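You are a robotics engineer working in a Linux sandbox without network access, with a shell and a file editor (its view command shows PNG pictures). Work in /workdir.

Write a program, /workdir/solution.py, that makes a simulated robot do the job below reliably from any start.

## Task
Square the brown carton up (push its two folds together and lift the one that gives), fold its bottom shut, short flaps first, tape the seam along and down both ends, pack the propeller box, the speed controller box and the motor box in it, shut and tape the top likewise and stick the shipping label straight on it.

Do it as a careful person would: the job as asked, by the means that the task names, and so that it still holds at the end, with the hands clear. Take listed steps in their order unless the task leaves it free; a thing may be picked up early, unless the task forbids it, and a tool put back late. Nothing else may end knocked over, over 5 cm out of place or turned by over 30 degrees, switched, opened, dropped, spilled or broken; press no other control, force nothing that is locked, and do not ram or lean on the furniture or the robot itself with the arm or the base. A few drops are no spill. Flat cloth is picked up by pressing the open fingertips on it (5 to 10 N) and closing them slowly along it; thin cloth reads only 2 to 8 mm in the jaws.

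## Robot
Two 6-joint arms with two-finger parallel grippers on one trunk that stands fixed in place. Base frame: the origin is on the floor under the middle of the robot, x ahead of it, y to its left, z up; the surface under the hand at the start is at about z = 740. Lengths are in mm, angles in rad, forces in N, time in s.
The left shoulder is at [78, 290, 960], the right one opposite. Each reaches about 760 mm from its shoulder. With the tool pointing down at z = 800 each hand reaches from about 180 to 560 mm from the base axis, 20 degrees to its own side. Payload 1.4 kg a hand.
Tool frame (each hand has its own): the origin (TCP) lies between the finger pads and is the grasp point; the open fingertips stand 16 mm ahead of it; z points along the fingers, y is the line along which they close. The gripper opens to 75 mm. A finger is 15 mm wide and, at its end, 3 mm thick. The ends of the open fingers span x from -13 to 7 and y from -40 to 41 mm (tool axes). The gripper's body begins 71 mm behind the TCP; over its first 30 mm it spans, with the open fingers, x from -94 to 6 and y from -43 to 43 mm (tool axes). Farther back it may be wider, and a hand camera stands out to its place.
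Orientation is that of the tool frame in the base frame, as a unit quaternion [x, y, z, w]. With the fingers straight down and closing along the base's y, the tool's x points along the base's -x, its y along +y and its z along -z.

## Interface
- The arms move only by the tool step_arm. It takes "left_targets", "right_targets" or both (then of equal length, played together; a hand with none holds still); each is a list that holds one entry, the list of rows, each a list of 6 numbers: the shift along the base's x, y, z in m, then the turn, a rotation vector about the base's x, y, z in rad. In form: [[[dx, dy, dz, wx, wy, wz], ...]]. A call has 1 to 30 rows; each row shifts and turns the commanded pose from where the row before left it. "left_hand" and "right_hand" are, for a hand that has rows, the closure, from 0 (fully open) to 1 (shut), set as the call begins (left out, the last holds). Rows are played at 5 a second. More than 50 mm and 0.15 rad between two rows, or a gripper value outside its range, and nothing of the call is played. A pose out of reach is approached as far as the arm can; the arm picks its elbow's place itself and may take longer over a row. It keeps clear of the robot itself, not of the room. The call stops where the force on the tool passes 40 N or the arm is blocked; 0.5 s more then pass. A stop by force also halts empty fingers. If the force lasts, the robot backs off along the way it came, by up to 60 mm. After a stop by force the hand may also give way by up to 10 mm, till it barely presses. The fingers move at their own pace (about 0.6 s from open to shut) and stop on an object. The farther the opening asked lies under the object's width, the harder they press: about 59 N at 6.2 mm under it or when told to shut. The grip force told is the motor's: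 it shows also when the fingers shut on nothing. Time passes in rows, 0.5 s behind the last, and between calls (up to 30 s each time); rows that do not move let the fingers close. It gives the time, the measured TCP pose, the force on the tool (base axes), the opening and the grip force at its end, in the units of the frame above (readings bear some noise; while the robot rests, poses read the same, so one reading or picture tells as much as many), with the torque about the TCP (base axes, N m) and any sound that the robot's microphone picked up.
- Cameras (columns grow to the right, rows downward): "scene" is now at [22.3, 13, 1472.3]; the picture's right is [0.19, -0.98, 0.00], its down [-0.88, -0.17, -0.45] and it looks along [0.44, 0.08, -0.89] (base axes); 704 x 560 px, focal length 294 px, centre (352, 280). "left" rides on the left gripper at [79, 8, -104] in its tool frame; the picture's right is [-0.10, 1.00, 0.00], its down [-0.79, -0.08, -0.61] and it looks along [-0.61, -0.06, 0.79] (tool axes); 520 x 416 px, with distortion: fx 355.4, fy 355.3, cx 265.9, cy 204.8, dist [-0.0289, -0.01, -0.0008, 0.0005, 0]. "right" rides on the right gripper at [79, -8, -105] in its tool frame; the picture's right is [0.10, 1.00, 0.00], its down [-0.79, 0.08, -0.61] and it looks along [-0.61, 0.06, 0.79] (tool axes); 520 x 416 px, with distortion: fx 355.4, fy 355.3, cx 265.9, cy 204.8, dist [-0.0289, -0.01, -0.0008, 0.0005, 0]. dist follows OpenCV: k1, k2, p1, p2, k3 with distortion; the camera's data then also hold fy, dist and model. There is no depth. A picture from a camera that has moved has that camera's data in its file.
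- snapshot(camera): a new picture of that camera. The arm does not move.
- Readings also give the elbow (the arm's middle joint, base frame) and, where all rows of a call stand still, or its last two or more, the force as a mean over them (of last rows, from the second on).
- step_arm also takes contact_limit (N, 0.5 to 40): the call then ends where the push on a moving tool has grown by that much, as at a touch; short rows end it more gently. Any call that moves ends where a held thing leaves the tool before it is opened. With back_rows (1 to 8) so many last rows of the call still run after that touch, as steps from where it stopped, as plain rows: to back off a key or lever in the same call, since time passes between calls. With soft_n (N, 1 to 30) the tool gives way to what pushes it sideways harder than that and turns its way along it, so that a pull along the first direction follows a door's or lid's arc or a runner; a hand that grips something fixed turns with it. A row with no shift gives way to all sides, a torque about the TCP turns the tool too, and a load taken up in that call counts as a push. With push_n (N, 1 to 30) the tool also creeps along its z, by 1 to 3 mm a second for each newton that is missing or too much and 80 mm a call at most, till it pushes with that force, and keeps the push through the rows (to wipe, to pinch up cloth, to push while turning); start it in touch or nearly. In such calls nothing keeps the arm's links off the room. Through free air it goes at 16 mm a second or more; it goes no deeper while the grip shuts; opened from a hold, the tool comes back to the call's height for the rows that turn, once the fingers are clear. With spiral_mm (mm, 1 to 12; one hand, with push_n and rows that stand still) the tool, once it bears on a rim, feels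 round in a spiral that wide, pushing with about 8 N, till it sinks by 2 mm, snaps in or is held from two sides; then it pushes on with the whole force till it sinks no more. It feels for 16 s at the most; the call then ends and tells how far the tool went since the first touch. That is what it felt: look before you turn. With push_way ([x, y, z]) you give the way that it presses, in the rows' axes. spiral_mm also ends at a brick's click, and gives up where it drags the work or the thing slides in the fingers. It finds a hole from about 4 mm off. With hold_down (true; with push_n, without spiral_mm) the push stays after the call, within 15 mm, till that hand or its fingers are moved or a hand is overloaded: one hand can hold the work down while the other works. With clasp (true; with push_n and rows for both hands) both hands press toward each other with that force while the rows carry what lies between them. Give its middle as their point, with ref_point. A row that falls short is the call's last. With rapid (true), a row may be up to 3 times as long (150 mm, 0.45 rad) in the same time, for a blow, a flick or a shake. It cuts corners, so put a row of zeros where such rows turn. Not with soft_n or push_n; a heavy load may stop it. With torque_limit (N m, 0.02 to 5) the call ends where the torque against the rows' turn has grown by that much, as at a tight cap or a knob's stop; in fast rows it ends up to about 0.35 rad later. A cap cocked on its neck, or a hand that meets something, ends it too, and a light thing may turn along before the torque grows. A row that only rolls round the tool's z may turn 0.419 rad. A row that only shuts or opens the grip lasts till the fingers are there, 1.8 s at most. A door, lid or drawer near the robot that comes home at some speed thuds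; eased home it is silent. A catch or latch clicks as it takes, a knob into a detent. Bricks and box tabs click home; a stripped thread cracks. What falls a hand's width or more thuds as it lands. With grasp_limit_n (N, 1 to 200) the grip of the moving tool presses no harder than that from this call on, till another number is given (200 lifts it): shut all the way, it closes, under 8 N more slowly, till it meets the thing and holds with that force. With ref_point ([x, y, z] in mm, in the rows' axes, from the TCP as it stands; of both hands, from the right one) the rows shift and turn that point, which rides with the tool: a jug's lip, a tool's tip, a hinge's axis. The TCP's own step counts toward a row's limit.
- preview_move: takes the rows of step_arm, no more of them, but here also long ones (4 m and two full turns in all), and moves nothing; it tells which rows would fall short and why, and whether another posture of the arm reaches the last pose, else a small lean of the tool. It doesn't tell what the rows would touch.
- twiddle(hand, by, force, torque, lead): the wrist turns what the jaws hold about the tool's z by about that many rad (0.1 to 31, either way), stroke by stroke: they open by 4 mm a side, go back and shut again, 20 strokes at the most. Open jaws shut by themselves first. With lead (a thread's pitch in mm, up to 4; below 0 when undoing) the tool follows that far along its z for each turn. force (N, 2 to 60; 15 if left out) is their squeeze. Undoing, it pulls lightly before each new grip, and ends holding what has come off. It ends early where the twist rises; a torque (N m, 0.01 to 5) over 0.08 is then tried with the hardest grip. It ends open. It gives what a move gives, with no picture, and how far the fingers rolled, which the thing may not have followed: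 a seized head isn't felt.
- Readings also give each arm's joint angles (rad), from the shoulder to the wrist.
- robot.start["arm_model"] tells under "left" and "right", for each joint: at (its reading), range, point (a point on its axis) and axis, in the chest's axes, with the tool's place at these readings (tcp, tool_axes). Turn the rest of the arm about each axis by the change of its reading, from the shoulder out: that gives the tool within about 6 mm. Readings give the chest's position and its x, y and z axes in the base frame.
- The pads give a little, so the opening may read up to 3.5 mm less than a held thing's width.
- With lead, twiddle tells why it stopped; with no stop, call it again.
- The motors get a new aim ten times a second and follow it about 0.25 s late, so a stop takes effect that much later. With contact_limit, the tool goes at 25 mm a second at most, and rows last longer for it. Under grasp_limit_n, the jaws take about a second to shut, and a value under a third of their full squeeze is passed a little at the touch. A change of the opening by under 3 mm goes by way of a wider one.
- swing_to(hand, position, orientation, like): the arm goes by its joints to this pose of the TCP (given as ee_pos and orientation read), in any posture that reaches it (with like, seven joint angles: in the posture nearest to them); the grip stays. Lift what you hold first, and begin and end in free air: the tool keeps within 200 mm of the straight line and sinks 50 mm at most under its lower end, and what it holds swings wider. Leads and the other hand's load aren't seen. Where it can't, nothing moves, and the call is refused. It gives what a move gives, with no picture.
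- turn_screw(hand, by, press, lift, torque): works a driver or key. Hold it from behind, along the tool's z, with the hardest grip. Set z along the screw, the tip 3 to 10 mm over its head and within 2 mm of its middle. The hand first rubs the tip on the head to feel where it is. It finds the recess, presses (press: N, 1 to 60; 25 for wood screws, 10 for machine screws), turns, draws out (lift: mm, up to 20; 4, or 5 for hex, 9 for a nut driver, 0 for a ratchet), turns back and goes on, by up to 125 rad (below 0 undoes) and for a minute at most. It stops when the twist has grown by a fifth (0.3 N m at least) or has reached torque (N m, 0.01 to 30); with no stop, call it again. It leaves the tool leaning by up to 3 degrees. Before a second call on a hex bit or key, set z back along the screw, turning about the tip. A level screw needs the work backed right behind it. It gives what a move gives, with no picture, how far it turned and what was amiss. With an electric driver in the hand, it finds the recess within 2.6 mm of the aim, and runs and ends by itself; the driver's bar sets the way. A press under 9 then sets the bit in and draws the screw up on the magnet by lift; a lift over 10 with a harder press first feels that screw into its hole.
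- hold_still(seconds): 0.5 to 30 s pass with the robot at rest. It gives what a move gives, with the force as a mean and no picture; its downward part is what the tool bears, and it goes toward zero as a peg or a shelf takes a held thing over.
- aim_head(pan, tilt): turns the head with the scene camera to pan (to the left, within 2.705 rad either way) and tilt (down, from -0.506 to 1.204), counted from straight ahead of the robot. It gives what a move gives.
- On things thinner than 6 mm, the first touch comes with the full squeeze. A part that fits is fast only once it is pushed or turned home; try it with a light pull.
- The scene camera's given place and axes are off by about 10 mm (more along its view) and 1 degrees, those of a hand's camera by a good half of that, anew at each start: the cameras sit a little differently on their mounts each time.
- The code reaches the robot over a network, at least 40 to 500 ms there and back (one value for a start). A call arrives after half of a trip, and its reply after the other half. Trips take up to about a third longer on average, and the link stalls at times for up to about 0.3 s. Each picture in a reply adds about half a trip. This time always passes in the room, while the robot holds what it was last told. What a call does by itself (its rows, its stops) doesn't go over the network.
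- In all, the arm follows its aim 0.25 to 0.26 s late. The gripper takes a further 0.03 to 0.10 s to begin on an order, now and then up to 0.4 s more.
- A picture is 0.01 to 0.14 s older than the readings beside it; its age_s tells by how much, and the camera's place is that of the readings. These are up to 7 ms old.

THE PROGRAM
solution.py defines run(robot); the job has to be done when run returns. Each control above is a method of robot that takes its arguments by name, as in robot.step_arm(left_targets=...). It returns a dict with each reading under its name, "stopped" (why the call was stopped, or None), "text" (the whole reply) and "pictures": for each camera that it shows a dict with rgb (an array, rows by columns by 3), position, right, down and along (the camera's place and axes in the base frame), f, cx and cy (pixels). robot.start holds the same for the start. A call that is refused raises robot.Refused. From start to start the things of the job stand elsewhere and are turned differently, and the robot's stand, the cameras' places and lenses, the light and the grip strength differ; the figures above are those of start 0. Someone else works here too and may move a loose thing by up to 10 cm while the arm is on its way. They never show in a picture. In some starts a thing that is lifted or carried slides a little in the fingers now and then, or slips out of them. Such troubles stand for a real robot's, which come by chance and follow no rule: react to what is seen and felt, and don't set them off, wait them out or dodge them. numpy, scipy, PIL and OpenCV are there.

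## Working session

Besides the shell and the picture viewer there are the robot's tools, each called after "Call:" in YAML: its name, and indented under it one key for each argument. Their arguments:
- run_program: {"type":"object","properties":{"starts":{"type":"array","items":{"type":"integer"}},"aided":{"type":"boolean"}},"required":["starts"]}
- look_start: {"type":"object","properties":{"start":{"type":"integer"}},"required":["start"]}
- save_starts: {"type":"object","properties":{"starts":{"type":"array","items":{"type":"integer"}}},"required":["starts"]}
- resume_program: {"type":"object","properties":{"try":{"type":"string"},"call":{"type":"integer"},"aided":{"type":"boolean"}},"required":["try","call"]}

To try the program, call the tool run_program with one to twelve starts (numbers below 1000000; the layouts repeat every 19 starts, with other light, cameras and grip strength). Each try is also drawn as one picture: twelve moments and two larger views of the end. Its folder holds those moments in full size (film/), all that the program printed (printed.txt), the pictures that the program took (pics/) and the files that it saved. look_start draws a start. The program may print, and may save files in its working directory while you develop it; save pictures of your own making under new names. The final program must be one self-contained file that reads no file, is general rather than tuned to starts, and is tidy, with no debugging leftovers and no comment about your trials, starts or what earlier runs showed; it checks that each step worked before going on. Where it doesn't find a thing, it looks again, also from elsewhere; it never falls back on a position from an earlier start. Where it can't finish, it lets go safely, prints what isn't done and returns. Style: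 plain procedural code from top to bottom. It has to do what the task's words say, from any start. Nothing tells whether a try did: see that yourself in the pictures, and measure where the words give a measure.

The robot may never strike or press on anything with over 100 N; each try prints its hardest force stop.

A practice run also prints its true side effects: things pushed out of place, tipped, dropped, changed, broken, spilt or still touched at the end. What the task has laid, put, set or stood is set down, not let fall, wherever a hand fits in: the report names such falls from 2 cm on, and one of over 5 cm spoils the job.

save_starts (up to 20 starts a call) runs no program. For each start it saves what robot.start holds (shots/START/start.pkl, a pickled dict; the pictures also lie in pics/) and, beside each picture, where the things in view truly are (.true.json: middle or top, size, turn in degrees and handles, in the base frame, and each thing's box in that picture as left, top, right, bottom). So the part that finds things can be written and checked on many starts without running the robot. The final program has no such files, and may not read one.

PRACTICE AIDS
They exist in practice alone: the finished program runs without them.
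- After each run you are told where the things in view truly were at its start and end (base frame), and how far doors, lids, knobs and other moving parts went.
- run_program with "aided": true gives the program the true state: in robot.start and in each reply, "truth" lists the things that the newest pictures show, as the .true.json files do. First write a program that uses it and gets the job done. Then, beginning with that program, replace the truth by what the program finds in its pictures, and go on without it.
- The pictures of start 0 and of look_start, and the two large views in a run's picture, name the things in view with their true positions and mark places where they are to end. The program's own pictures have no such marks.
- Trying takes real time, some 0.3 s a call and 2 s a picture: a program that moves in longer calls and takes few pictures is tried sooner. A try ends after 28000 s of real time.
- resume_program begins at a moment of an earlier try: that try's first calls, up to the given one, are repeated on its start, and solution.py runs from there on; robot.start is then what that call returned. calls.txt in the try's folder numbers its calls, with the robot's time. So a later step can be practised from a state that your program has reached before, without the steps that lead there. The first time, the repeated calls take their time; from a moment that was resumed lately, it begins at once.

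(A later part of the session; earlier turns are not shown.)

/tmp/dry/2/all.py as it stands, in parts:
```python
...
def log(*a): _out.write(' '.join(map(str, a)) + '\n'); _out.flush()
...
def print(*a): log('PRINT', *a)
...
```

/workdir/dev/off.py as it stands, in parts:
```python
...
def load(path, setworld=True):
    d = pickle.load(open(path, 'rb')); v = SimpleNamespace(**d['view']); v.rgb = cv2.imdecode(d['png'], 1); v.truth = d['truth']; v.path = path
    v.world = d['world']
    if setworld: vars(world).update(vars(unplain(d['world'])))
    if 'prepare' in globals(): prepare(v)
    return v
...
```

```bash
cd /workdir; cat /tmp/dall.txt; cat > dev/s3.sh <<'E'
#!/bin/bash
# very short log: steps, carries, true state, prints
grep "^STEP\|PRINT\|TRUE\|>> carry\|>> p[iu][ct]k\? \|>> shove\|HEARD\|GAVE\|END\|Error\|ALL DONE" $1 | sed 's/known.*err/err/; s/  */ /g; s/\[ /[/g' | cut -c1-${2:-120}
E
chmod +x dev/s3.sh; dev/s3.sh runs/048_start1/out.txt
```

```text
1 OK cpu 79 sim 1081 calls 344 views 53 carries 7 picks 10 ['l-label feeder -24', 'l-label feeder -4', 'l-label feeder 3']
0 OK cpu 84 sim 1103 calls 353 views 55 carries 7 picks 10 ['l-label feeder -24', 'l-label feeder -4', 'l-label feeder 3']
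2 OK cpu 107 sim 1162 calls 369 views 59 carries 6 picks 12 ['l-label feeder -24', 'l-label feeder -4', 'l-label feeder 3']
3 OK cpu 132 sim 1156 calls 368 views 58 carries 7 picks 12 ['l-label feeder -24', 'l-label feeder -4', 'l-label feeder 1', 'l-label feeder 3', 'l-label feeder 5']
4 FAIL pack the boxes: Trouble('the propeller box is out of reach') cpu 154 sim 598 calls 198 views 26 carries 7 picks 4 ['l-speed controller box 6']
5 OK cpu 130 sim 1118 calls 362 views 55 carries 8 picks 11 ['l-label feeder -24', 'l-label feeder -4', 'l-label feeder 3']
6 FAIL pack the boxes: Trouble('the propeller box is out of reach') cpu 117 sim 540 calls 176 views 22 carries 6 picks 3 ['l-fix -5']
7 OK cpu 145 sim 1179 calls 375 views 57 carries 8 picks 11 ['l-label feeder -24', 'l-label feeder -4', 'l-label feeder 3']
8 OK cpu 101 sim 1099 calls 347 views 53 carries 7 picks 10 ['l-label feeder -24', 'l-label feeder -4', 'l-label feeder 3']
9 OK cpu 112 sim 1115 calls 353 views 54 carries 7 picks 10 ['l-label feeder -24', 'l-label feeder -4', 'l-label feeder 3', 'r-leaflet -11', 'r-leaflet -16', 'r-leaflet -8']
10 OK cpu 113 sim 1164 calls 367 views 55 carries 8 picks 10 ['l-label feeder -24', 'l-label feeder -4', 'l-label feeder 0', 'l-label feeder 3', 'l-label feeder 6']
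11 FAIL pack the boxes: Trouble('the propeller box is out of reach') cpu 129 sim 734 calls 256 views 62 carries 6 picks 10 ['l-propeller box 0']
12 OK cpu 87 sim 1081 calls 344 views 52 carries 7 picks 10 ['l-label feeder -0', 'l-label feeder -24', 'l-label feeder -3']
13 FAIL pack the boxes: Trouble('the propeller box is out of reach') cpu 92 sim 541 calls 176 views 22 carries 6 picks 3 []
14 OK cpu 103 sim 1199 calls 379 views 61 carries 7 picks 13 ['l-label feeder -24', 'l-label feeder -4', 'l-label feeder 3']
15 OK cpu 101 sim 1132 calls 366 views 58 carries 7 picks 11 ['l-label feeder -24', 'l-label feeder -4', 'l-label feeder 3']
16 OK cpu 127 sim 1317 calls 420 views 73 carries 8 picks 15 ['arms -33', 'arms -54', 'l-label feeder -24', 'l-label feeder -4', 'l-label feeder 3']
17 OK cpu 92 sim 1132 calls 358 views 55 carries 7 picks 11 ['l-label feeder -24', 'l-label feeder -4', 'l-label feeder 3']
18 OK cpu 83 sim 1220 calls 389 views 61 carries 7 picks 13 ['l-label feeder -24', 'l-label feeder -4', 'l-label feeder 3']
STEP 0 find the things cpu 1
STEP 1 make room cpu 15
 70 >> pick propeller box left
 75 >> put propeller box left [395. 160. -150.]
 84 >> pick tape gun right
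 93 >> put tape gun right [450. -695. 10.]
 TRUE T0 [491.7 -210.3 -3.1] wall 2 flaps [0 0 0 0 1 0 0 0] err [-4.8 7.4 0.5]
STEP 2 square the carton up cpu 43
 103 >> carry squaring [435. -205. -8.]
 105 >> pick propeller box left
 111 >> put propeller box left [395. 160. -150.]
 TRUE T0 [491.7 -210.3 -3.1] wall 2 flaps [0 0 0 0 1 0 0 0] err [-5. 7.4 0.6]
 122 >> pick propeller box left
 128 >> put propeller box left [395. 160. -150.]
 TRUE T0 [491.7 -210.3 -3.1] wall 2 flaps [0 0 0 0 1 0 0 0] err [-5.4 7.5 0.7]
 138 >> pick propeller box left
 144 >> put propeller box left [395. 160. -150.]
 TRUE T0 [491.7 -210.3 -3.1] wall 2 flaps [0 0 0 0 2 0 0 -1] err [-6. 7.5 0.9]
 154 >> pick propeller box left
 160 >> put propeller box left [395. 160. -150.]
 TRUE T0 [491.7 -210.3 -3.1] wall 2 flaps [0 0 0 0 3 0 0 -1] err [-6.2 7.6 1. ]
 171 >> pick propeller box left
 177 >> put propeller box left [395. 160. -150.]
 TRUE T0 [491.7 -210.3 -3.1] wall 2 flaps [0 0 0 0 3 0 0 -2] err [-6.4 7.6 1. ]
 188 >> pick propeller box left
 194 >> put propeller box left [395. 160. -150.]
 TRUE T0 [491.7 -210.3 -3.1] wall 2 flaps [0 0 0 0 3 0 0 -2] err [-6.5 7.7 1.1]
 TRUE T0 [469. -228.6 -5.2] wall 2 flaps [0 0 0 0 3 0 0 -2] err [-6.3 7.5 1.2]
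 TRUE T0 [475.4 -158.5 -5.7] wall 90 flaps [0 0 0 0 3 0 0 -1] err [-6.1 7.3 0. ]
STEP 3 stand it on its head cpu 102
 249 >> carry <lambda> [380. -130. 0.] 1
 TRUE T1 [388.4 -135.1 -2. ] wall 89 flaps [0 0 0 1 2 0 0 -2] err [-4.1 4.1 0.8]
STEP 4 fold the short bottom flaps cpu 107
 TRUE T1 [389.4 -135.8 -2.1] wall 88 flaps [0 87 0 86 1 0 0 -2] err [-4.8 5.4 0.5]
STEP 5 fold the long bottom flaps cpu 109
 TRUE T1 [394.6 -136.1 -1.6] wall 88 flaps [38 87 0 88 0 0 0 -2] err [-4.5 5.1 0.8]
 TRUE T1 [402.6 -128.7 3.5] wall 89 flaps [38 87 36 87 1 0 0 0] err [-2.4 4.7 0.5]
STEP 6 tape the bottom cpu 113
 306 >> carry taping [428. -190. 42.]
 TRUE T1 [414.9 -201. 39.7] wall 89 flaps [38 87 36 87 1 0 0 1] err [-4.9 5.2 0.8]
 321 >> pick tape gun right
 HEARD rip, rip
 HEARD rip
 HEARD rip, rip
 HEARD rip, rip, rip
 HEARD rip
 HEARD rip
 HEARD rip, rip
 HEARD snap
 361 >> put tape gun right [450.6 -689.2 10.5]
 TRUE T1 [414.8 -200.6 39.6] wall 89 flaps [90 86 90 90 0 2 0 0] err [-4.2 5.1 0.8]
STEP 7 turn it upright cpu 123
 372 >> carry turning [440. -140. -8.]
 TRUE T1 [440.6 -145.5 -7.3] wall 89 flaps [90 90 90 90 0 1 0 0] err [-4.9 5.7 0.7]
 385 >> carry turning [440. -140. -8.] 1
 TRUE T2 [456.4 -171.3 -7.8] wall 89 flaps [90 85 90 85 0 0 1 0] err [-3.9 7.7 0.9]
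 401 >> carry <lambda> [385. -190. -2.] 1
 TRUE T3 [388.7 -169.5 -6.3] wall 89 flaps [90 90 90 90 0 0 1 2] err [-4.2 5.4 0.6]
STEP 8 pack the boxes cpu 142
 420 >> pick propeller box right
 427 >> put propeller box right [535. -260. -90.]
 448 >> pick propeller box right
 TRUE T3 [392.5 -172.4 -4.2] wall 89 flaps [90 90 90 85 0 0 1 2] err [-4.5 5.9 0.6]
 466 >> pick speed controller box left
 473 >> put speed controller box left [500. 20. -30.]
 481 >> pick speed controller box right
 TRUE T3 [392.5 -171.8 -4.7] wall 89 flaps [90 90 89 90 -1 0 1 1] err [-4.5 6. 0.5]
 505 >> pick motor box right
 TRUE T3 [388.9 -173. -6.3] wall 89 flaps [90 90 89 90 -1 0 0 1] err [-4.3 5.7 0.6]
STEP 9 fold the short top flaps cpu 152
 TRUE T3 [378. -218.2 -5.6] wall 89 flaps [90 85 89 85 -1 85 0 9] err [-3.8 6.1 0.9]
STEP 10 fold the long top flaps cpu 153
 TRUE T3 [400.8 -249.9 6.2] wall 89 flaps [90 90 89 86 -1 84 -1 9] err [-3.6 6.8 0.7]
PRINT fold the long top flaps: a long flap does not stay bent
 TRUE T3 [400.8 -249.9 6.2] wall 89 flaps [90 90 89 86 -1 84 -1 9] err [-3.4 6.7 0.8]
 TRUE T3 [417.8 -276.4 13.1] wall 89 flaps [90 90 90 86 -1 84 1 9] err [-3.1 7.1 0.9]
PRINT fold the long top flaps: a long flap does not stay bent
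 TRUE T3 [417.8 -276.4 13.1] wall 89 flaps [90 90 90 86 -1 84 1 9] err [-3. 7. 0.8]
PRINT fold the long top flaps: stopped in row 6 (left hand): the arm was blocked; the commanded pose is now the measured
 TRUE T3 [428.1 -295.1 15.1] wall 89 flaps [90 90 90 87 -1 84 1 9] err [-2.8 7.1 0.8]
PRINT fold the long top flaps: stopped in row 6 (left hand): the arm was blocked; the commanded pose is now the measured
 TRUE T3 [440.4 -313.9 16.9] wall 89 flaps [90 90 90 87 -1 84 1 9] err [-3.3 7.7 0.9]
PRINT fold the long top flaps: stopped in row 6 (left hand): the arm was blocked; the commanded pose is now the measured
GAVE UP fold the long top flaps
END time 1386 calls 612 cpu 159
```

View /workdir/runs/048_start1/film.png

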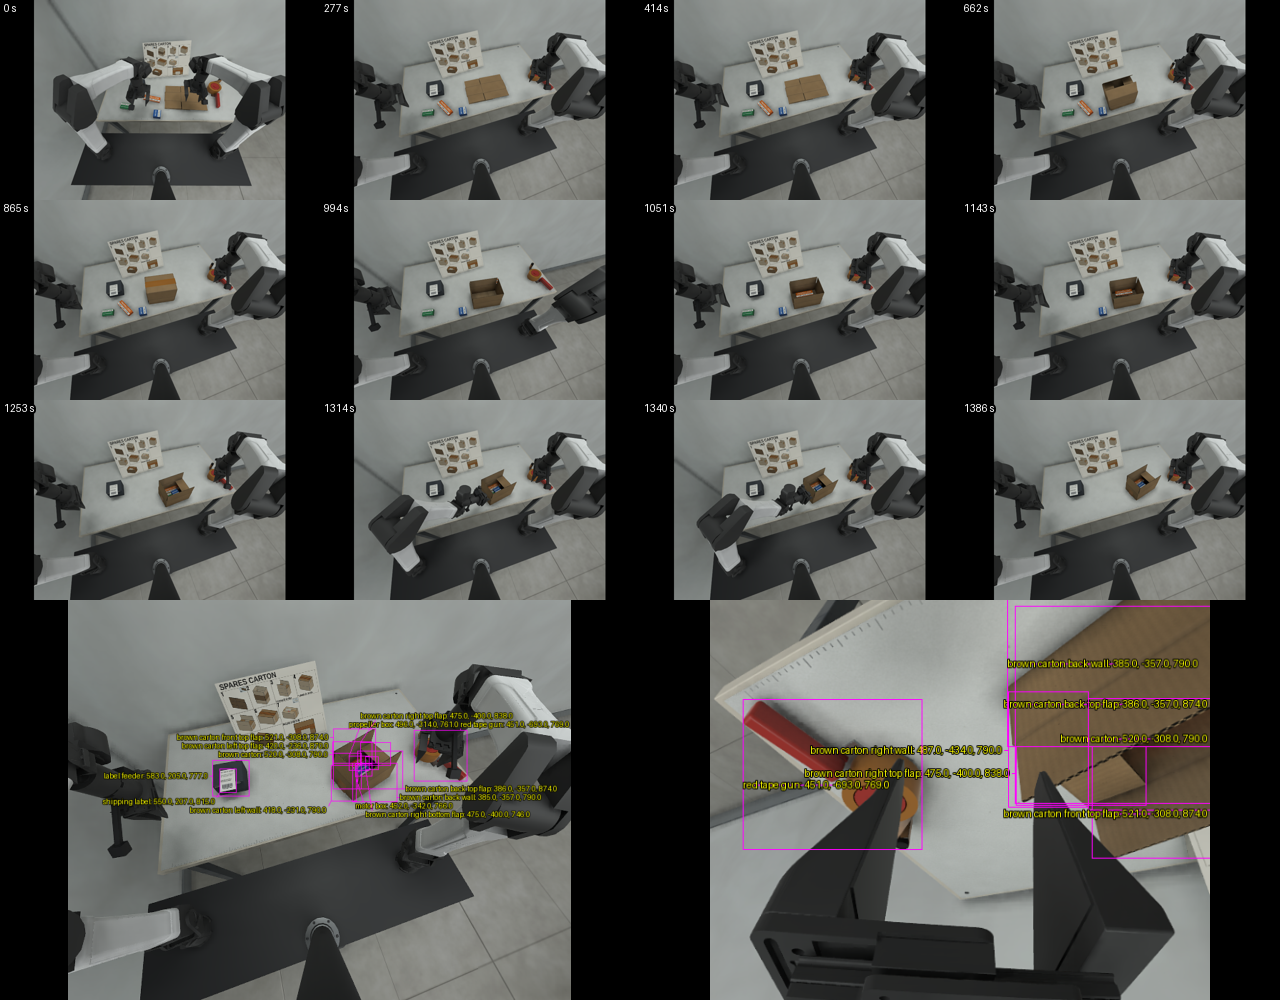

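```bash
cd /workdir; sed -n '/^STEP 9/,/^STEP 10/p' runs/048_start1/out.txt | cut -c1-150; sed -n '/^STEP 4/,/^STEP 5/p' runs/048_start1/out.txt | grep " work " | cut -c1-150; dev/s3.sh runs/048_start0/out.txt | head -50
```

```text
STEP 9 fold the short top flaps cpu 152
 522  >> arrange short_folding [ 385. -190.   -2.]
      ease max 1.25 at [ 384.6 -167.3   -5.7], n>0.7: 1 of 1
      << arrange [4]
 523 1188 approach r [ 371. -305.  892.] e [-0.6 -1.3 -2.7] [-0.1  0.2 -0.2] F [-0.2  0.4  0.7] w0
 523 1188 approach l [398. -30. 893.] e [-0.7  3.3 -4.2] [0.1 0.4 0.1] F [-0.5 -0.5  0.1] w0
 525 1190 work l [397. -45. 892.] e [-0.1  3.8 -3.7] [ 0.1  0.1 -0.1] F [-0.7 -0.4 -0. ] w0
 525 1190 work r [ 373. -290.  892.] e [-0.3 -1.1 -2.6] [0.  0.4 0. ] F [-0.   0.4  0.3] w0
 526 1193 work l [ 392. -100.  876.] e [  8.7  32.2 -11.4] [5.2 0.4 3. ] F [-1.9 -6.3 -1.8] w0
 526 1193 work r [ 377. -235.  876.] e [  0.2 -10.2  -2. ] [-1.9  0.3 -1.2] F [ 0.4  3.8 -2.4] w0
 527 1196 work l [ 390. -116.  835.] e [ 7.4 54.8 -5.1] [8.9 1.5 4.7] F [-0.8 -9.9 -8.4] w0
 527 1196 work r [ 379. -218.  835.] e [ 0.1 -8.  -2.7] [-1.4  0.5 -0.8] F [ 0.2  1.9 -3.8] w0
 528 1199 work l [ 391. -105.  802.] e [16.2 42.1 26.2] [ 6.  -1.1  4.4] F [  1.9 -10.6 -16. ] w0
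 528 1199 work r [ 378. -230.  802.] e [-3.  -2.7 -2.9] [-0.6  0.7 -0.1] F [-0.2 -1.7 -1.2] w0
 530 1212 work l [ 391. -110.  861.] e [ 0.7  7.3 -9.1] [1.6 0.5 0.3] F [-0.7 -0.5  1.5] w0
 530 1212 work r [ 378. -225.  861.] e [-0.1 -0.9 -2.9] [-0.3  0.3  0.1] F [-0.3 -0.1  1.6] w0
 531 1213 work l [ 392. -100.  884.] e [-0.9  2.4 -7.7] [ 0.4  0.7 -0.2] F [-0.6  0.2  1.2] w0
 531 1213 work r [ 377. -235.  884.] e [-0.6 -0.7 -3.2] [-0.1  0.6 -0.2] F [-0.1  0.1  1. ] w0
 532 1218 park l [ 329.  324. 1000.] e [-1.3  2.9 -5.9] [-0.1  1.1 -0.1] F [-0.3 -1.6  3.1] w0
 532 1218 park r [ 294. -435. 1000.] e [-0.4 -0.2 -2.5] [ 0.2  0.2 -0.2] F [-0.1  0.4  1.7] w0
 533    FIND scene tape gun None q 0.33 err None
 533    SEEN T3 [ 374.2 -212.1   -4.8] wall 89 flaps [90 85 89 85  0 86  0 86] q 0.583650495728918
        TRUE T3 [ 378.  -218.2   -5.6] wall 89 flaps [90 85 89 85 -1 85  0  9] known 00001111 res 1.7 err [-3.8  6.1  0.9]
CHECKPOINT step 10 call 534
STEP 10 fold the long top flaps cpu 153
 269  565 work l [387. -10. 959.] e [ 1.4  4.4 -4.4] [0.3 0.3 0.3] F [-0.8 -0.9 -0.1] w0
 269  565 work r [ 381. -255.  958.] e [-0.3 -2.4 -3. ] [0.1 0.7 0.1] F [ 0.3  1.4 -1.1] w0
 270  568 work l [385. -63. 942.] e [ 8.7 28.  -6.8] [ 4.4 -0.1  2.7] F [-1.7 -6.2 -2.3] w0
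 270  568 work r [ 384. -199.  942.] e [ -0.8 -13.7  -1.8] [-2.5  0.4 -1.2] F [ 0.6  4.8 -3.3] w0
 271  571 work l [384. -80. 902.] e [ 9.2 21.   3.3] [ 2.8 -1.1  2.2] F [-0.8 -4.4 -5.9] w0
 271  571 work r [ 384. -182.  902.] e [  0.1 -10.4  -0.8] [-1.8  0.2 -0.9] F [ 0.4  2.6 -4.9] w0
 272  574 work l [385. -68. 868.] e [-2.7  3.8 -4.8] [ 0.8  0.7 -0.4] F [ 0.1  1.9 -1.5] w0
 272  574 work r [ 384. -194.  868.] e [-1.8 -3.1 -3.5] [-0.8  0.6 -0.2] F [-0.2 -1.9 -0.7] w0
 274  587 work l [385. -73. 928.] e [ 0.7  2.9 -5. ] [ 0.5  0.2 -0.2] F [-0.6 -0.1  0.8] w0
 274  587 work r [ 384. -189.  928.] e [-0.6  0.5 -2.7] [0.1 0.7 0.1] F [-0.  -0.   0.6] w0
 275  588 work l [385. -63. 951.] e [-1.4  3.3 -5.4] [ 0.5  0.7 -0.2] F [-0.4 -0.2  0.5] w0
 275  588 work r [ 384. -199.  951.] e [ 0.5 -0.6 -1.4] [-0.1  0.4  0. ] F [0.  0.3 0.1] w0
STEP 0 find the things cpu 1
STEP 1 make room cpu 16
 70 >> pick tape gun right
 79 >> put tape gun right [350. -670. 20.]
 86 >> shove 50
PRINT make room: stopped in row 9 (right hand): the force on the tool passed its limit at 40 N (the readings are from af
 TRUE T0 [364.9 -150. 0.1] wall 2 flaps [0 0 0 0 0 0 0 0] err [-3.5 -1.4 -0.9]
 98 >> shove 50
 TRUE T0 [364.9 -150. 0.1] wall 2 flaps [0 0 0 0 0 0 0 0] err [-3.8 -1.3 -0.9]
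STEP 2 square the carton up cpu 71
 110 >> carry squaring [435. -205. -8.]
 TRUE T0 [412.7 -229. -16.2] wall 2 flaps [0 0 0 0 0 0 0 0] err [-5.5 -1.2 -0.8]
 123 >> carry squaring [435. -205. -8.]
PRINT square the carton up: the hands do not hold the carton
 TRUE T0 [412.5 -228.8 -16.4] wall 2 flaps [0 0 0 0 0 0 0 0] err [-5.4 -1.2 -0.7]
 140 >> carry squaring [435. -205. -8.]
 TRUE T0 [416.3 -235.5 -15.7] wall 2 flaps [0 0 0 0 1 0 0 0] err [-6. -1.1 -0.8]
 TRUE T0 [435.1 -169.1 -16. ] wall 90 flaps [0 0 0 2 0 0 0 0] err [-3.9 -0.5 -0.8]
STEP 3 stand it on its head cpu 106
 179 >> carry turning [440. -140. -8.]
 TRUE T0 [413.2 -118. -2.2] wall 90 flaps [3 0 0 0 1 0 0 0] err [-3.4 0.6 -0.8]
 191 >> carry turning [440. -140. -8.]
 TRUE T0 [411.5 -114.6 -1.8] wall 90 flaps [3 0 0 0 1 0 0 1] err [-3.3 1.8 -0.6]
 204 >> carry <lambda> [380. -130. 0.] 1
 TRUE T1 [436.5 -120.9 15.7] wall 77 flaps [0 1 0 1 1 0 0 1] err [-1.7 -2. -0.5]
STEP 4 fold the short bottom flaps cpu 131
 221 >> carry short_folding [380. -130. 0.]
 TRUE T1 [427.8 -126. 20.6] wall 74 flaps [0 1 0 1 2 0 0 1] err [-2.6 -1.3 -1.2]
 234 >> carry short_folding [380. -130. 0.]
 TRUE T1 [429.9 -126.4 27.8] wall 72 flaps [0 1 0 1 1 0 0 1] err [-3.1 -1.1 -0.4]
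 246 >> carry short_folding [380. -130. 0.]
 TRUE T1 [437.7 -118.9 37.1] wall 70 flaps [0 1 0 1 1 0 0 2] err [-4. -1.4 -0.5]
 259 >> carry short_folding [380. -130. 0.]
 TRUE T1 [446. -110.5 48.3] wall 67 flaps [0 1 0 1 1 0 0 2] err [-4.3 -1.8 -0.6]
 272 >> carry short_folding [380. -130. 0.]
 TRUE T1 [423.5 -121.9 37.6] wall 69 flaps [0 1 0 1 1 0 0 2] err [-4.3 -1.1 -0.6]
 288 >> carry short_folding [380. -130. 0.]
 TRUE T1 [434.4 -116.5 47.8] wall 68 flaps [0 1 0 1 1 0 0 2] err [-4.5 -1.5 -0.4]
 300 >> carry short_folding [380. -130. 0.]
 TRUE T1 [423. -122.2 43.7] wall 68 flaps [0 1 0 1 1 0 -1 2] err [-5. -1.1 -0.6]
 313 >> carry short_folding [380. -130. 0.]
 TRUE T1 [421.8 -123.7 43.9] wall 68 flaps [0 1 0 1 1 0 -1 2] err [-5.2 -1.1 -0.5]
PRINT fold the short bottom flaps: there is no place for the carton
 TRUE T1 [421.8 -123.7 43.9] wall 68 flaps [0 1 0 1 1 0 -1 2] err [-5.3 -1. -0.5]
 333 >> carry short_folding [380. -130. 0.]
 TRUE T1 [420.2 -123. 45.8] wall 67 flaps [0 1 0 1 1 0 -1 2] err [-5.5 -1.1 -0.6]
 345 >> carry short_folding [380. -130. 0.]
 TRUE T1 [416. -123.2 46. ] wall 66 flaps [0 1 0 1 1 0 -1 2] err [-5.7 -0.8 -0.6]
 358 >> carry short_folding [380. -130. 0.]
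 TRUE T1 [412.8 -123.6 45.4] wall 66 flaps [0 1 0 1 1 0 -1 2] err [-5.7 -1. -0.7]
```

```bash
cd /workdir; dev/s3.sh runs/048_start7/out.txt 110 | grep -v HEARD | head -90;  dev/s3.sh runs/048_start8/out.txt 110 | grep -v HEARD | head -60
```

```text
STEP 0 find the things cpu 1
STEP 1 make room cpu 14
 69 >> pick propeller box left
 78 >> put propeller box left [255. 90. -60.]
 86 >> pick motor box left
 93 >> put motor box left [255. 230. 60.]
 105 >> pick tape gun right
 112 >> put tape gun right [350. -670. 20.]
 119 >> shove 200
PRINT make room: stopped in row 10 (right hand): the force on the tool passed its limit at 40 N (the readings 
 TRUE T0 [364.8 -300. 0.1] wall 2 flaps [0 0 0 0 0 0 0 0] err [-8.6 -1.5 -0.2]
 131 >> shove 200
 TRUE T0 [364.8 -300. 0.1] wall 2 flaps [0 0 0 0 1 0 0 0] err [-8.9 -1.4 -0.1]
STEP 2 square the carton up cpu 84
 143 >> carry squaring [435. -205. -8.]
 TRUE T0 [411.3 -260.5 -5. ] wall 2 flaps [0 0 0 0 1 0 0 0] err [-9.5 -1.9 0. ]
 155 >> carry squaring [435. -205. -8.]
 TRUE T0 [416. -257. -7.1] wall 2 flaps [0 0 0 0 1 0 0 -1] err [-10. -1.6 0.3]
 167 >> carry squaring [435. -205. -8.]
 TRUE T0 [417.5 -255.6 -7.6] wall 2 flaps [0 0 0 0 2 0 0 -1] err [-9.9 -1.6 0.3]
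 179 >> carry squaring [435. -205. -8.]
 TRUE T0 [420.4 -259.1 -7.6] wall 2 flaps [0 0 0 0 2 0 0 -1] err [-10.2 -1.4 0.3]
 194 >> carry squaring [435. -205. -8.]
 TRUE T0 [425.2 -257.6 -9.4] wall 2 flaps [0 0 0 0 2 0 0 -1] err [-10.4 -1.3 0.5]
 206 >> carry squaring [435. -205. -8.]
 TRUE T0 [426.3 -252.1 -9.5] wall 2 flaps [0 0 0 0 2 0 0 -2] err [-10.3 -1.6 0.3]
 TRUE T0 [437.4 -185.3 -9.9] wall 89 flaps [0 0 0 0 2 0 0 -1] err [-9.6 -2.3 -0.5]
STEP 3 stand it on its head cpu 147
 252 >> carry turning [440. -140. -8.]
 253 >> pick propeller box left
 260 >> put propeller box left [535. 265. 0.]
 TRUE T0 [437.3 -185.2 -9.8] wall 89 flaps [0 0 0 0 2 0 0 0] err [-9.5 -2.1 -0.4]
 TRUE T0 [410.3 -92.7 -2.4] wall 89 flaps [4 0 0 0 2 0 0 1] err [-9.4 -0.5 -0.6]
 280 >> carry <lambda> [380. -130. 0.] 1
 TRUE T1 [413. -128.8 4.9] wall 84 flaps [0 1 0 1 1 0 0 0] err [-7.5 -3.8 -0.2]
STEP 4 fold the short bottom flaps cpu 166
 TRUE T1 [417.3 -132.9 5. ] wall 87 flaps [-2 89 -1 86 1 0 0 1] err [-7.3 -3.1 -0.2]
STEP 5 fold the long bottom flaps cpu 168
 TRUE T1 [420.2 -131.2 5.3] wall 88 flaps [37 85 -1 88 0 0 0 2] err [-7.6 -2.9 -0.2]
PRINT fold the long bottom flaps: stopped in row 8 (left hand): the arm was blocked; the commanded pose is now
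 TRUE T1 [474.8 -62.2 33.7] wall 90 flaps [36 85 33 85 1 0 0 1] err [-5.4 -1.8 -0.5]
STEP 6 tape the bottom cpu 172
 338 >> carry taping [428. -190. 42.]
 TRUE T1 [439.7 -186. 39.6] wall 90 flaps [36 85 33 85 1 0 0 2] err [-8.7 -2.8 0.3]
 352 >> pick tape gun right
 389 >> put tape gun right [348.1 -667.6 19.4]
 TRUE T1 [441.1 -185.5 39.6] wall 90 flaps [90 90 90 90 0 0 0 1] err [-7.5 -3.8 0.3]
STEP 7 turn it upright cpu 179
 400 >> carry turning [440. -140. -8.]
 TRUE T1 [445.3 -137.6 -6.7] wall 90 flaps [90 90 90 90 0 0 0 1] err [-8.3 -3. -0. ]
 413 >> carry turning [440. -140. -8.] 1
 TRUE T2 [455.1 -137.2 -5.9] wall 90 flaps [90 90 90 86 0 0 1 1] err [-7.7 -1.4 0.3]
 429 >> carry turning [440. -140. -8.]
 TRUE T2 [453.5 -136.8 -6.5] wall 90 flaps [90 90 90 85 0 0 1 1] err [-7.6 -0.5 0.3]
 440 >> carry turning [440. -140. -8.]
 TRUE T2 [453.1 -136. -6.7] wall 90 flaps [90 90 90 85 0 0 1 1] err [-7.6 -0. 0.4]
 451 >> carry turning [440. -140. -8.]
 TRUE T2 [452.9 -134.8 -6.8] wall 90 flaps [90 90 90 85 0 0 1 1] err [-7.9 0.4 0.2]
 462 >> carry turning [440. -140. -8.]
 TRUE T2 [452.3 -134. -6.7] wall 90 flaps [90 90 90 85 0 0 1 1] err [-7.5 0.6 0.3]
 473 >> carry turning [440. -140. -8.]
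 TRUE T2 [452.4 -133. -6.7] wall 90 flaps [90 90 90 85 0 0 1 1] err [-7.7 -0.1 0.2]
 484 >> carry turning [440. -140. -8.]
 TRUE T2 [452. -132.9 -6.7] wall 90 flaps [90 90 90 85 0 0 1 1] err [-7.7 0.6 0.2]
 495 >> carry turning [440. -140. -8.]
 TRUE T2 [452. -132.6 -6.6] wall 90 flaps [90 90 90 85 0 0 1 1] err [-7.6 0.6 0.1]
 506 >> carry turning [440. -140. -8.]
 TRUE T2 [451.7 -131.6 -7. ] wall 90 flaps [90 90 90 84 0 0 1 1] err [-7.7 0.7 -0. ]
PRINT turn it upright: there is no place for the carton
 TRUE T2 [451.7 -131.6 -7. ] wall 90 flaps [90 90 90 84 0 0 1 1] err [-7.6 1. 0.1]
 525 >> carry turning [440. -140. -8.]
 TRUE T2 [451.4 -131.8 -7.2] wall 90 flaps [90 90 90 84 0 0 1 1] err [-7.5 0.8 -0.1]
 536 >> carry turning [440. -140. -8.]
 TRUE T2 [451.6 -131.5 -7.3] wall 90 flaps [90 90 90 84 0 0 1 1] err [-7.6 1.1 0. ]
 547 >> carry turning [440. -140. -8.]
 TRUE T2 [453. -131.8 -7.5] wall 90 flaps [90 90 90 83 0 0 1 1] err [-7.6 1.6 0.1]
 558 >> carry turning [440. -140. -8.]
 TRUE T2 [452.7 -131.1 -7.8] wall 90 flaps [90 90 90 83 0 0 1 1] err [-7.2 1.8 0.1]
 569 >> carry turning [440. -140. -8.]
 TRUE T2 [452.7 -130.6 -7.9] wall 90 flaps [90 90 90 83 0 0 1 1] err [-7.4 1.5 0. ]
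 580 >> carry turning [440. -140. -8.]
 TRUE T2 [452. -130.1 -8.1] wall 90 flaps [90 90 90 78 0 0 1 1] err [-6.7 2.2 0.1]
 591 >> carry turning [440. -140. -8.]
 TRUE T2 [451.5 -129.8 -8.3] wall 90 flaps [90 90 90 77 0 0 1 1] err [-7. 2.6 0.4]
 602 >> carry turning [440. -140. -8.]
 TRUE T2 [451.8 -130. -8.6] wall 90 flaps [90 90 90 77 0 0 1 1] err [-7. 2.4 0.2]
PRINT turn it upright: there is no place for the carton
 TRUE T2 [451.8 -130. -8.6] wall 90 flaps [90 90 90 76 0 0 1 1] err [-7. 2.8 0.2]
 622 >> carry turning [440. -140. -8.]
 TRUE T2 [451.7 -129.6 -8.7] wall 90 flaps [90 90 90 76 0 0 1 1] err [-6.9 3. 0.4]
STEP 0 find the things cpu 1
STEP 1 make room cpu 15
 70 >> pick tape gun right
 79 >> put tape gun right [375. -695. 10.]
 TRUE T0 [388.9 -132. 28.2] wall 2 flaps [0 0 0 0 0 0 0 0] err [1. 0.2 0.2]
STEP 2 square the carton up cpu 42
 89 >> carry squaring [435. -205. -8.]
PRINT square the carton up: the hands do not hold the carton
 TRUE T0 [385.5 -126.4 27.4] wall 2 flaps [0 0 0 0 0 0 0 0] err [0.8 -0. -0.1]
 107 >> carry squaring [435. -205. -8.]
 TRUE T0 [430.6 -198. 2.8] wall 2 flaps [0 0 0 0 0 0 0 0] err [0.3 1.2 0.2]
 TRUE T0 [430. -129. 2.1] wall 90 flaps [0 0 0 0 0 0 0 1] err [1. 0.8 -0. ]
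STEP 3 stand it on its head cpu 66
 154 >> carry turning [440. -140. -8.]
 TRUE T0 [423.2 -117.5 -6.9] wall 89 flaps [2 0 0 0 0 0 0 1] err [1. 0.9 0.2]
 165 >> carry <lambda> [380. -130. 0.] 1
 TRUE T1 [374.3 -79.5 2. ] wall 87 flaps [0 1 0 1 1 0 1 0] err [2.2 0.2 0.5]
STEP 4 fold the short bottom flaps cpu 83
 TRUE T1 [374.6 -79.5 2. ] wall 87 flaps [0 86 0 85 1 0 1 0] err [2.2 0.1 0.5]
STEP 5 fold the long bottom flaps cpu 85
 TRUE T1 [378. -79. 2.7] wall 87 flaps [38 86 0 89 0 0 1 0] err [1.9 0.1 0.6]
 TRUE T1 [380.5 -81.2 4.6] wall 88 flaps [37 87 36 87 1 0 1 0] err [1.8 0.6 0.5]
STEP 6 tape the bottom cpu 89
 220 >> carry taping [428. -190. 42.]
 TRUE T1 [424.6 -169.2 40.7] wall 90 flaps [37 86 36 85 1 0 1 1] err [0.3 0.5 0.6]
 235 >> pick tape gun right
 282 >> put tape gun right [373.7 -692.3 9.4]
 TRUE T1 [348. -79.1 26.6] wall 87 flaps [90 90 90 90 0 0 1 0] err [1.2 -0.3 0.3]
STEP 7 turn it upright cpu 99
 293 >> carry turning [440. -140. -8.]
 TRUE T1 [438.8 -164.9 -6. ] wall 87 flaps [90 90 90 90 0 0 1 1] err [0.6 0.9 0.6]
 305 >> carry turning [440. -140. -8.] 1
 TRUE T2 [389.2 -115.2 -4.9] wall 87 flaps [90 85 90 86 0 0 1 0] err [1.4 0.5 0.2]
 319 >> carry <lambda> [385. -190. -2.] 1
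 TRUE T3 [373.7 -190.5 -11. ] wall 87 flaps [90 90 90 86 0 0 1 1] err [2.2 0.5 0.1]
STEP 8 pack the boxes cpu 119
 336 >> carry packing [385. -190. -2.]
 TRUE T3 [374.4 -191.3 -7.6] wall 87 flaps [89 90 89 86 0 0 1 2] err [1.9 0.6 0.5]
 351 >> pick propeller box left
 357 >> put propeller box left [430. 55. -30.]
 365 >> pick propeller box right
 TRUE T3 [371.5 -191.1 -8.1] wall 87 flaps [89 90 89 86 1 0 1 1] err [2.7 0.2 0.2]
 389 >> pick speed controller box left
 397 >> put speed controller box left [465. 20. -30.]
PRINT pack the boxes: stopped in row 8 (left hand): the held thing left the tool; the commanded pose is now th
 TRUE T3 [371.5 -191.1 -8.1] wall 87 flaps [89 90 89 86 1 0 1 1] err [2.8 0.2 0.2]
 408 >> pick speed controller box right
PRINT pack the boxes: the speed controller box has moved
 TRUE T3 [371.5 -191.1 -8.2] wall 87 flaps [89 90 89 90 1 0 1 1] err [2.7 0.4 0.2]
 419 >> pick speed controller box right
PRINT pack the boxes: the speed controller box has moved
 TRUE T3 [371.5 -191.1 -8.2] wall 87 flaps [89 90 89 90 1 0 1 1] err [2.8 0.3 0.2]
 430 >> pick speed controller box right
 TRUE T3 [378.9 -193.4 -4.1] wall 87 flaps [89 90 89 90 -1 0 1 1] err [2.9 0.5 0.3]
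 457 >> pick motor box left
 466 >> put motor box left [290. 125. -120.]
 478 >> pick motor box right
 TRUE T3 [381.2 -193.8 -3.6] wall 87 flaps [89 90 89 90 -1 0 1 1] err [2.1 0.6 0.3]
STEP 9 fold the short top flaps cpu 143
 TRUE T3 [373.6 -244. -3.6] wall 87 flaps [90 90 89 90 -1 84 1 9] err [2.6 1.2 0.4]
```

```bash
cd /workdir; sed -n '/>> shove/,/^STEP 2/p' runs/048_start0/out.txt | grep -v "FIND\|ease" | cut -c1-140; sed -n '/131  >> shove/,/^STEP 2/p' runs/048_start7/out.txt | grep "shove\|feeder"| cut -c1-140
```

```text
  86  >> shove 50
  87  217 shove r [503.  74. 830.] e [-3.   1.6  1. ] [0.  0.3 0.2] F [ 0.3 -0.4  0.1] w60
  88  219 shove r [503.  86. 780.] e [ 0.5 -0.2  4.1] [-0.   0.1 -0.1] F [ 0.6  0.8 -0.8] w60
  89  221 shove r [503.  86. 780.] e [0.3 0.1 3.3] [-0.2  0.3 -0.5] F [ 0.4  3.3 -0.1] w60
      !! stopped in row 9 (right hand): the force on the tool passed its limit at 40 N (the readings are from after the stop); the commanded
  90  224 shove r [503. 136. 780.] e [  7.6 -51.5 -23.1] [-7.5  4.1 -4.6] F [-0.4 -1.4  2.5] w60
PRINT make room: stopped in row 9 (right hand): the force on the tool passed its limit at 40 N (the readings are from after the stop); the c
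  90  >> withdraw
  91  226 withdraw l [330. 325. 999.] e [ 0.3  0.5 -1.8] [ 0.   0.5 -0.2] F [ 0.  -0.2  1.1] w75
  92  228 withdraw l [ 317.  324. 1068.] e [-0.5  0.8 -3. ] [-0.   0.8 -0.1] F [ 0.  -0.4  2. ] w75
  93  230 withdraw r [510.  85. 757.] e [ 0.4 -0.1  0.2] [-0.   0.  -0.2] F [-0. -0.  0.] w72
  94  233 withdraw r [504.  52. 814.] e [-3.7  5.1 -4.6] [0.3 0.5 0.5] F [-0.5 -2.   1.9] w72
  95  238 park r [ 294. -435. 1000.] e [-2.8  5.5  3. ] [-0.5 -0.7  0.4] F [-0.6 -2.1 -2.6] w72
  95  238 park l [ 329.  324. 1000.] e [-1.2  1.2  0.8] [ 0.2 -0.2 -0.1] F [ 0.1 -0.5 -0.6] w75
  98    SEEN T0 [ 361.4 -151.3   -0.9] wall 2 flaps [ 1 -1  0  0  0  0  0  0] q 0.7181087453317962
        TRUE T0 [ 364.9 -150.     0.1] wall 2 flaps [0 0 0 0 0 0 0 0] known 11100110 res 0.7 err [-3.5 -1.4 -0.9]
  98  >> shove 50
  99  272 shove r [503.  74. 830.] e [-3.   2.5  2.4] [ 0.  -0.1  0.4] F [ 0.2 -0.8  0.3] w60
 100  274 shove r [503.  86. 780.] e [-1.8 -0.9  1.8] [-0.2  0.2 -0.2] F [ 0.4  0.2 -0.2] w60
 101  276 shove r [503.  86. 780.] e [-0.2 -0.3  3. ] [-0.4  0.  -0.5] F [0.2 2.9 0.1] w60
 102  279 shove r [503. 136. 780.] e [  6.1 -49.  -25.6] [-7.6  3.6 -4.8] F [ 2.  13.4 -3.3] w60
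 103  280 shove r [503. 136. 780.] e [  5.8 -48.6 -25.8] [-7.8  3.5 -4.7] F [ 2.  15.1 -3.2] w60
 104  282 shove r [503. 136. 780.] e [  5.2 -48.3 -26. ] [-8.   3.4 -4.6] F [ 2.1 16.9 -3. ] w60
 105  284 shove r [503. 136. 780.] e [  5.  -48.1 -26.4] [-8.3  3.2 -4.5] F [ 2.1 18.5 -2.8] w60
 106  287 shove r [503. 124. 830.] e [  4.  -35.1 -35.3] [-6.4  2.5 -3.3] F [-1.1  4.5  2.6] w60
 107  292 park r [ 294. -435. 1000.] e [-1.6  0.2 -0.2] [-0.   0.3 -0.2] F [ 0.2  0.  -0. ] w60
 109    SEEN T0 [ 361.1 -151.3   -0.8] wall 2 flaps [ 2 -1  1  0  0  0 -1  0] q 0.7159484908144181
        TRUE T0 [ 364.9 -150.     0.1] wall 2 flaps [0 0 0 0 0 0 0 0] known 11100110 res 0.7 err [-3.8 -1.3 -0.9]
CHECKPOINT step 2 call 110
STEP 2 square the carton up cpu 71
 131  >> shove 200
 132  300 shove r [496. -75. 830.] e [-0.2  0.1  0.8] [-0.2  0.1 -0. ] F [ 0.2 -0.1  0.2] w60
 133  303 shove r [496. -63. 780.] e [ 0.6 -0.5  0.3] [-0.1  0.  -0.2] F [-0.   0.1  0. ] w60
 134  304 shove r [496. -63. 780.] e [1.9 0.7 0.5] [-0.2 -0.3 -0.3] F [-0.6  2.2  0.8] w60
 135  310 shove r [494. 137. 780.] e [ 15.9 -65.7 -24.5] [-8.6  3.9 -7.4] F [ 2.7 18.1 -7.1] w60
 136  311 shove r [494. 137. 780.] e [ 15.9 -66.9 -25.2] [-9.   3.9 -7.6] F [ 2.8 20.2 -7.1] w60
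 137  312 shove r [494. 137. 780.] e [ 16.2 -66.7 -25. ] [-9.1  3.8 -7.7] F [ 2.9 22.1 -7.2] w60
 138  314 shove r [494. 137. 780.] e [ 13.3 -62.1 -25.7] [-9.2  3.9 -7.8] F [ 2.6 22.2 -5.6] w60
 139  316 shove r [495. 125. 830.] e [  7.3 -48.3 -41. ] [-8.1  4.2 -6.5] F [-1.2  6.9  2.2] w60
 141    FIND scene label feeder [504.2 130.2  -5. ] q 0.71 err [-6.8 -3.8  1. ]
```

```bash
cd /workdir; python3 - <<'E'
import pickle,numpy as np
for s,ns in ((0,(89,90,101,102,103,104,105)),(7,(122,123,134,135,136,137,138))):
    L={e[0]:e for e in pickle.load(open('runs/048_start%d/log.pkl'%s,'rb'))}
    for n in ns:
        r=L[n][3]; a=L[n][4]['right']; q=np.array(r['right_joint angles'])[[0,1,3,4,5,6]]
        print(s,n,r['right_ft_force'],r['right_moment'],'q',np.degrees(q).round(0),'d',np.degrees(a[0]-q).round(1),(r['stopped'] or '')[:250])
E
ls runs/048_start0/film; grep -n "^ *9[0-3]\b\|^10[2-5]" runs/048_start0/calls.txt | cut -c1-100
```

```text
0 89 [-5.6, -7.4, 2.3] [-0.02, 0.0, -0.1] q [ 34.  54.  80.   4.  54. -49.] d [ 1.1  1.  -1.  -2.9 -2.5  0. ] 
0 90 [0.7, -0.2, -0.1] [-0.07, 0.02, -0.02] q [ 35.  60.  70.  15.  61. -47.] d [ 4.5  0.7 -1.7 -9.8 -5.   1.9] stopped in row 9 (right hand): the force on the tool passed its limit at 40 N (the readings are from after the stop); the commanded pose is now the measured one
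0 101 [-8.8, -8.0, 2.0] [-0.02, -0.09, -0.09] q [ 34.  54.  81.   4.  55. -50.] d [ 1.1  1.2 -1.4 -2.6 -2.8  0.1] 
0 102 [-6.4, -17.1, 3.1] [0.29, 0.13, 0.54] q [ 36.  60.  70.  14.  61. -47.] d [ 4.   0.7 -2.4 -8.4 -5.2  1.6] 
0 103 [-7.4, -20.2, 3.2] [0.22, 0.05, 0.5] q [ 36.  60.  70.  14.  61. -47.] d [  4.6   0.5  -2.5 -10.4  -7.1   1.7] 
0 104 [-8.9, -22.5, 3.6] [-0.04, 0.03, 0.5] q [ 36.  60.  70.  14.  61. -47.] d [  5.1   0.2  -2.7 -12.4  -9.    1.8] 
0 105 [-4.9, -21.5, 3.2] [-0.23, 0.04, 0.52] q [ 36.  60.  70.  13.  61. -47.] d [  5.6   0.   -2.9 -14.1 -10.5   2. ] 
7 122 [-4.6, -4.9, 1.3] [0.0, -0.05, -0.1] q [ 18.  43.  99.   7.  46. -67.] d [ 1.1  1.  -1.  -1.2 -3.4 -0. ] 
7 123 [0.4, -1.5, -0.2] [-0.01, 0.04, 0.04] q [ 20.  46.  96.   8.  56. -61.] d [ 20.2  14.  -26.9  -4.5   1.   17.7] stopped in row 10 (right hand): the force on the tool passed its limit at 40 N (the readings are from after the stop); the commanded pose is now the measured one
7 134 [-4.8, -3.6, 2.0] [-0.07, 0.01, -0.08] q [ 18.  44.  99.   7.  46. -67.] d [ 1.1  0.8 -0.9 -1.2 -3.3  0.1] 
7 135 [-9.4, -24.2, 5.2] [0.73, 0.07, 0.56] q [ 35.  58.  72.  13.  63. -45.] d [ 5.6  1.5 -3.2 -9.1 -6.4  1.2] 
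7 136 [-7.4, -25.4, 5.0] [0.64, 0.02, 0.49] q [ 35.  58.  72.  13.  63. -45.] d [  6.2   1.3  -3.3 -11.1  -8.4   1.2] 
7 137 [-9.3, -27.9, 4.9] [0.64, -0.09, 0.45] q [ 35.  58.  72.  13.  63. -45.] d [  6.8   1.1  -3.4 -13.  -10.3   1.1] 
7 138 [-8.1, -27.0, 4.2] [0.33, 0.0, 0.14] q [ 35.  59.  72.  12.  63. -44.] d [  6.8   0.8  -3.5 -14.5 -11.9   0.5] 
00_0s.png
01_76s.png
02_224s.png
03_411s.png
04_527s.png
05_659s.png
06_792s.png
07_857s.png
08_915s.png
09_979s.png
10_1066s.png
11_1138s.png
90:90 223.8 s step_arm
91:91 225.7 s step_arm
92:92 228.3 s step_arm
93:93 230.2 s step_arm
102:102 278.8 s step_arm
103:103 280.4 s step_arm
104:104 282.0 s step_arm
105:105 283.5 s step_arm
```

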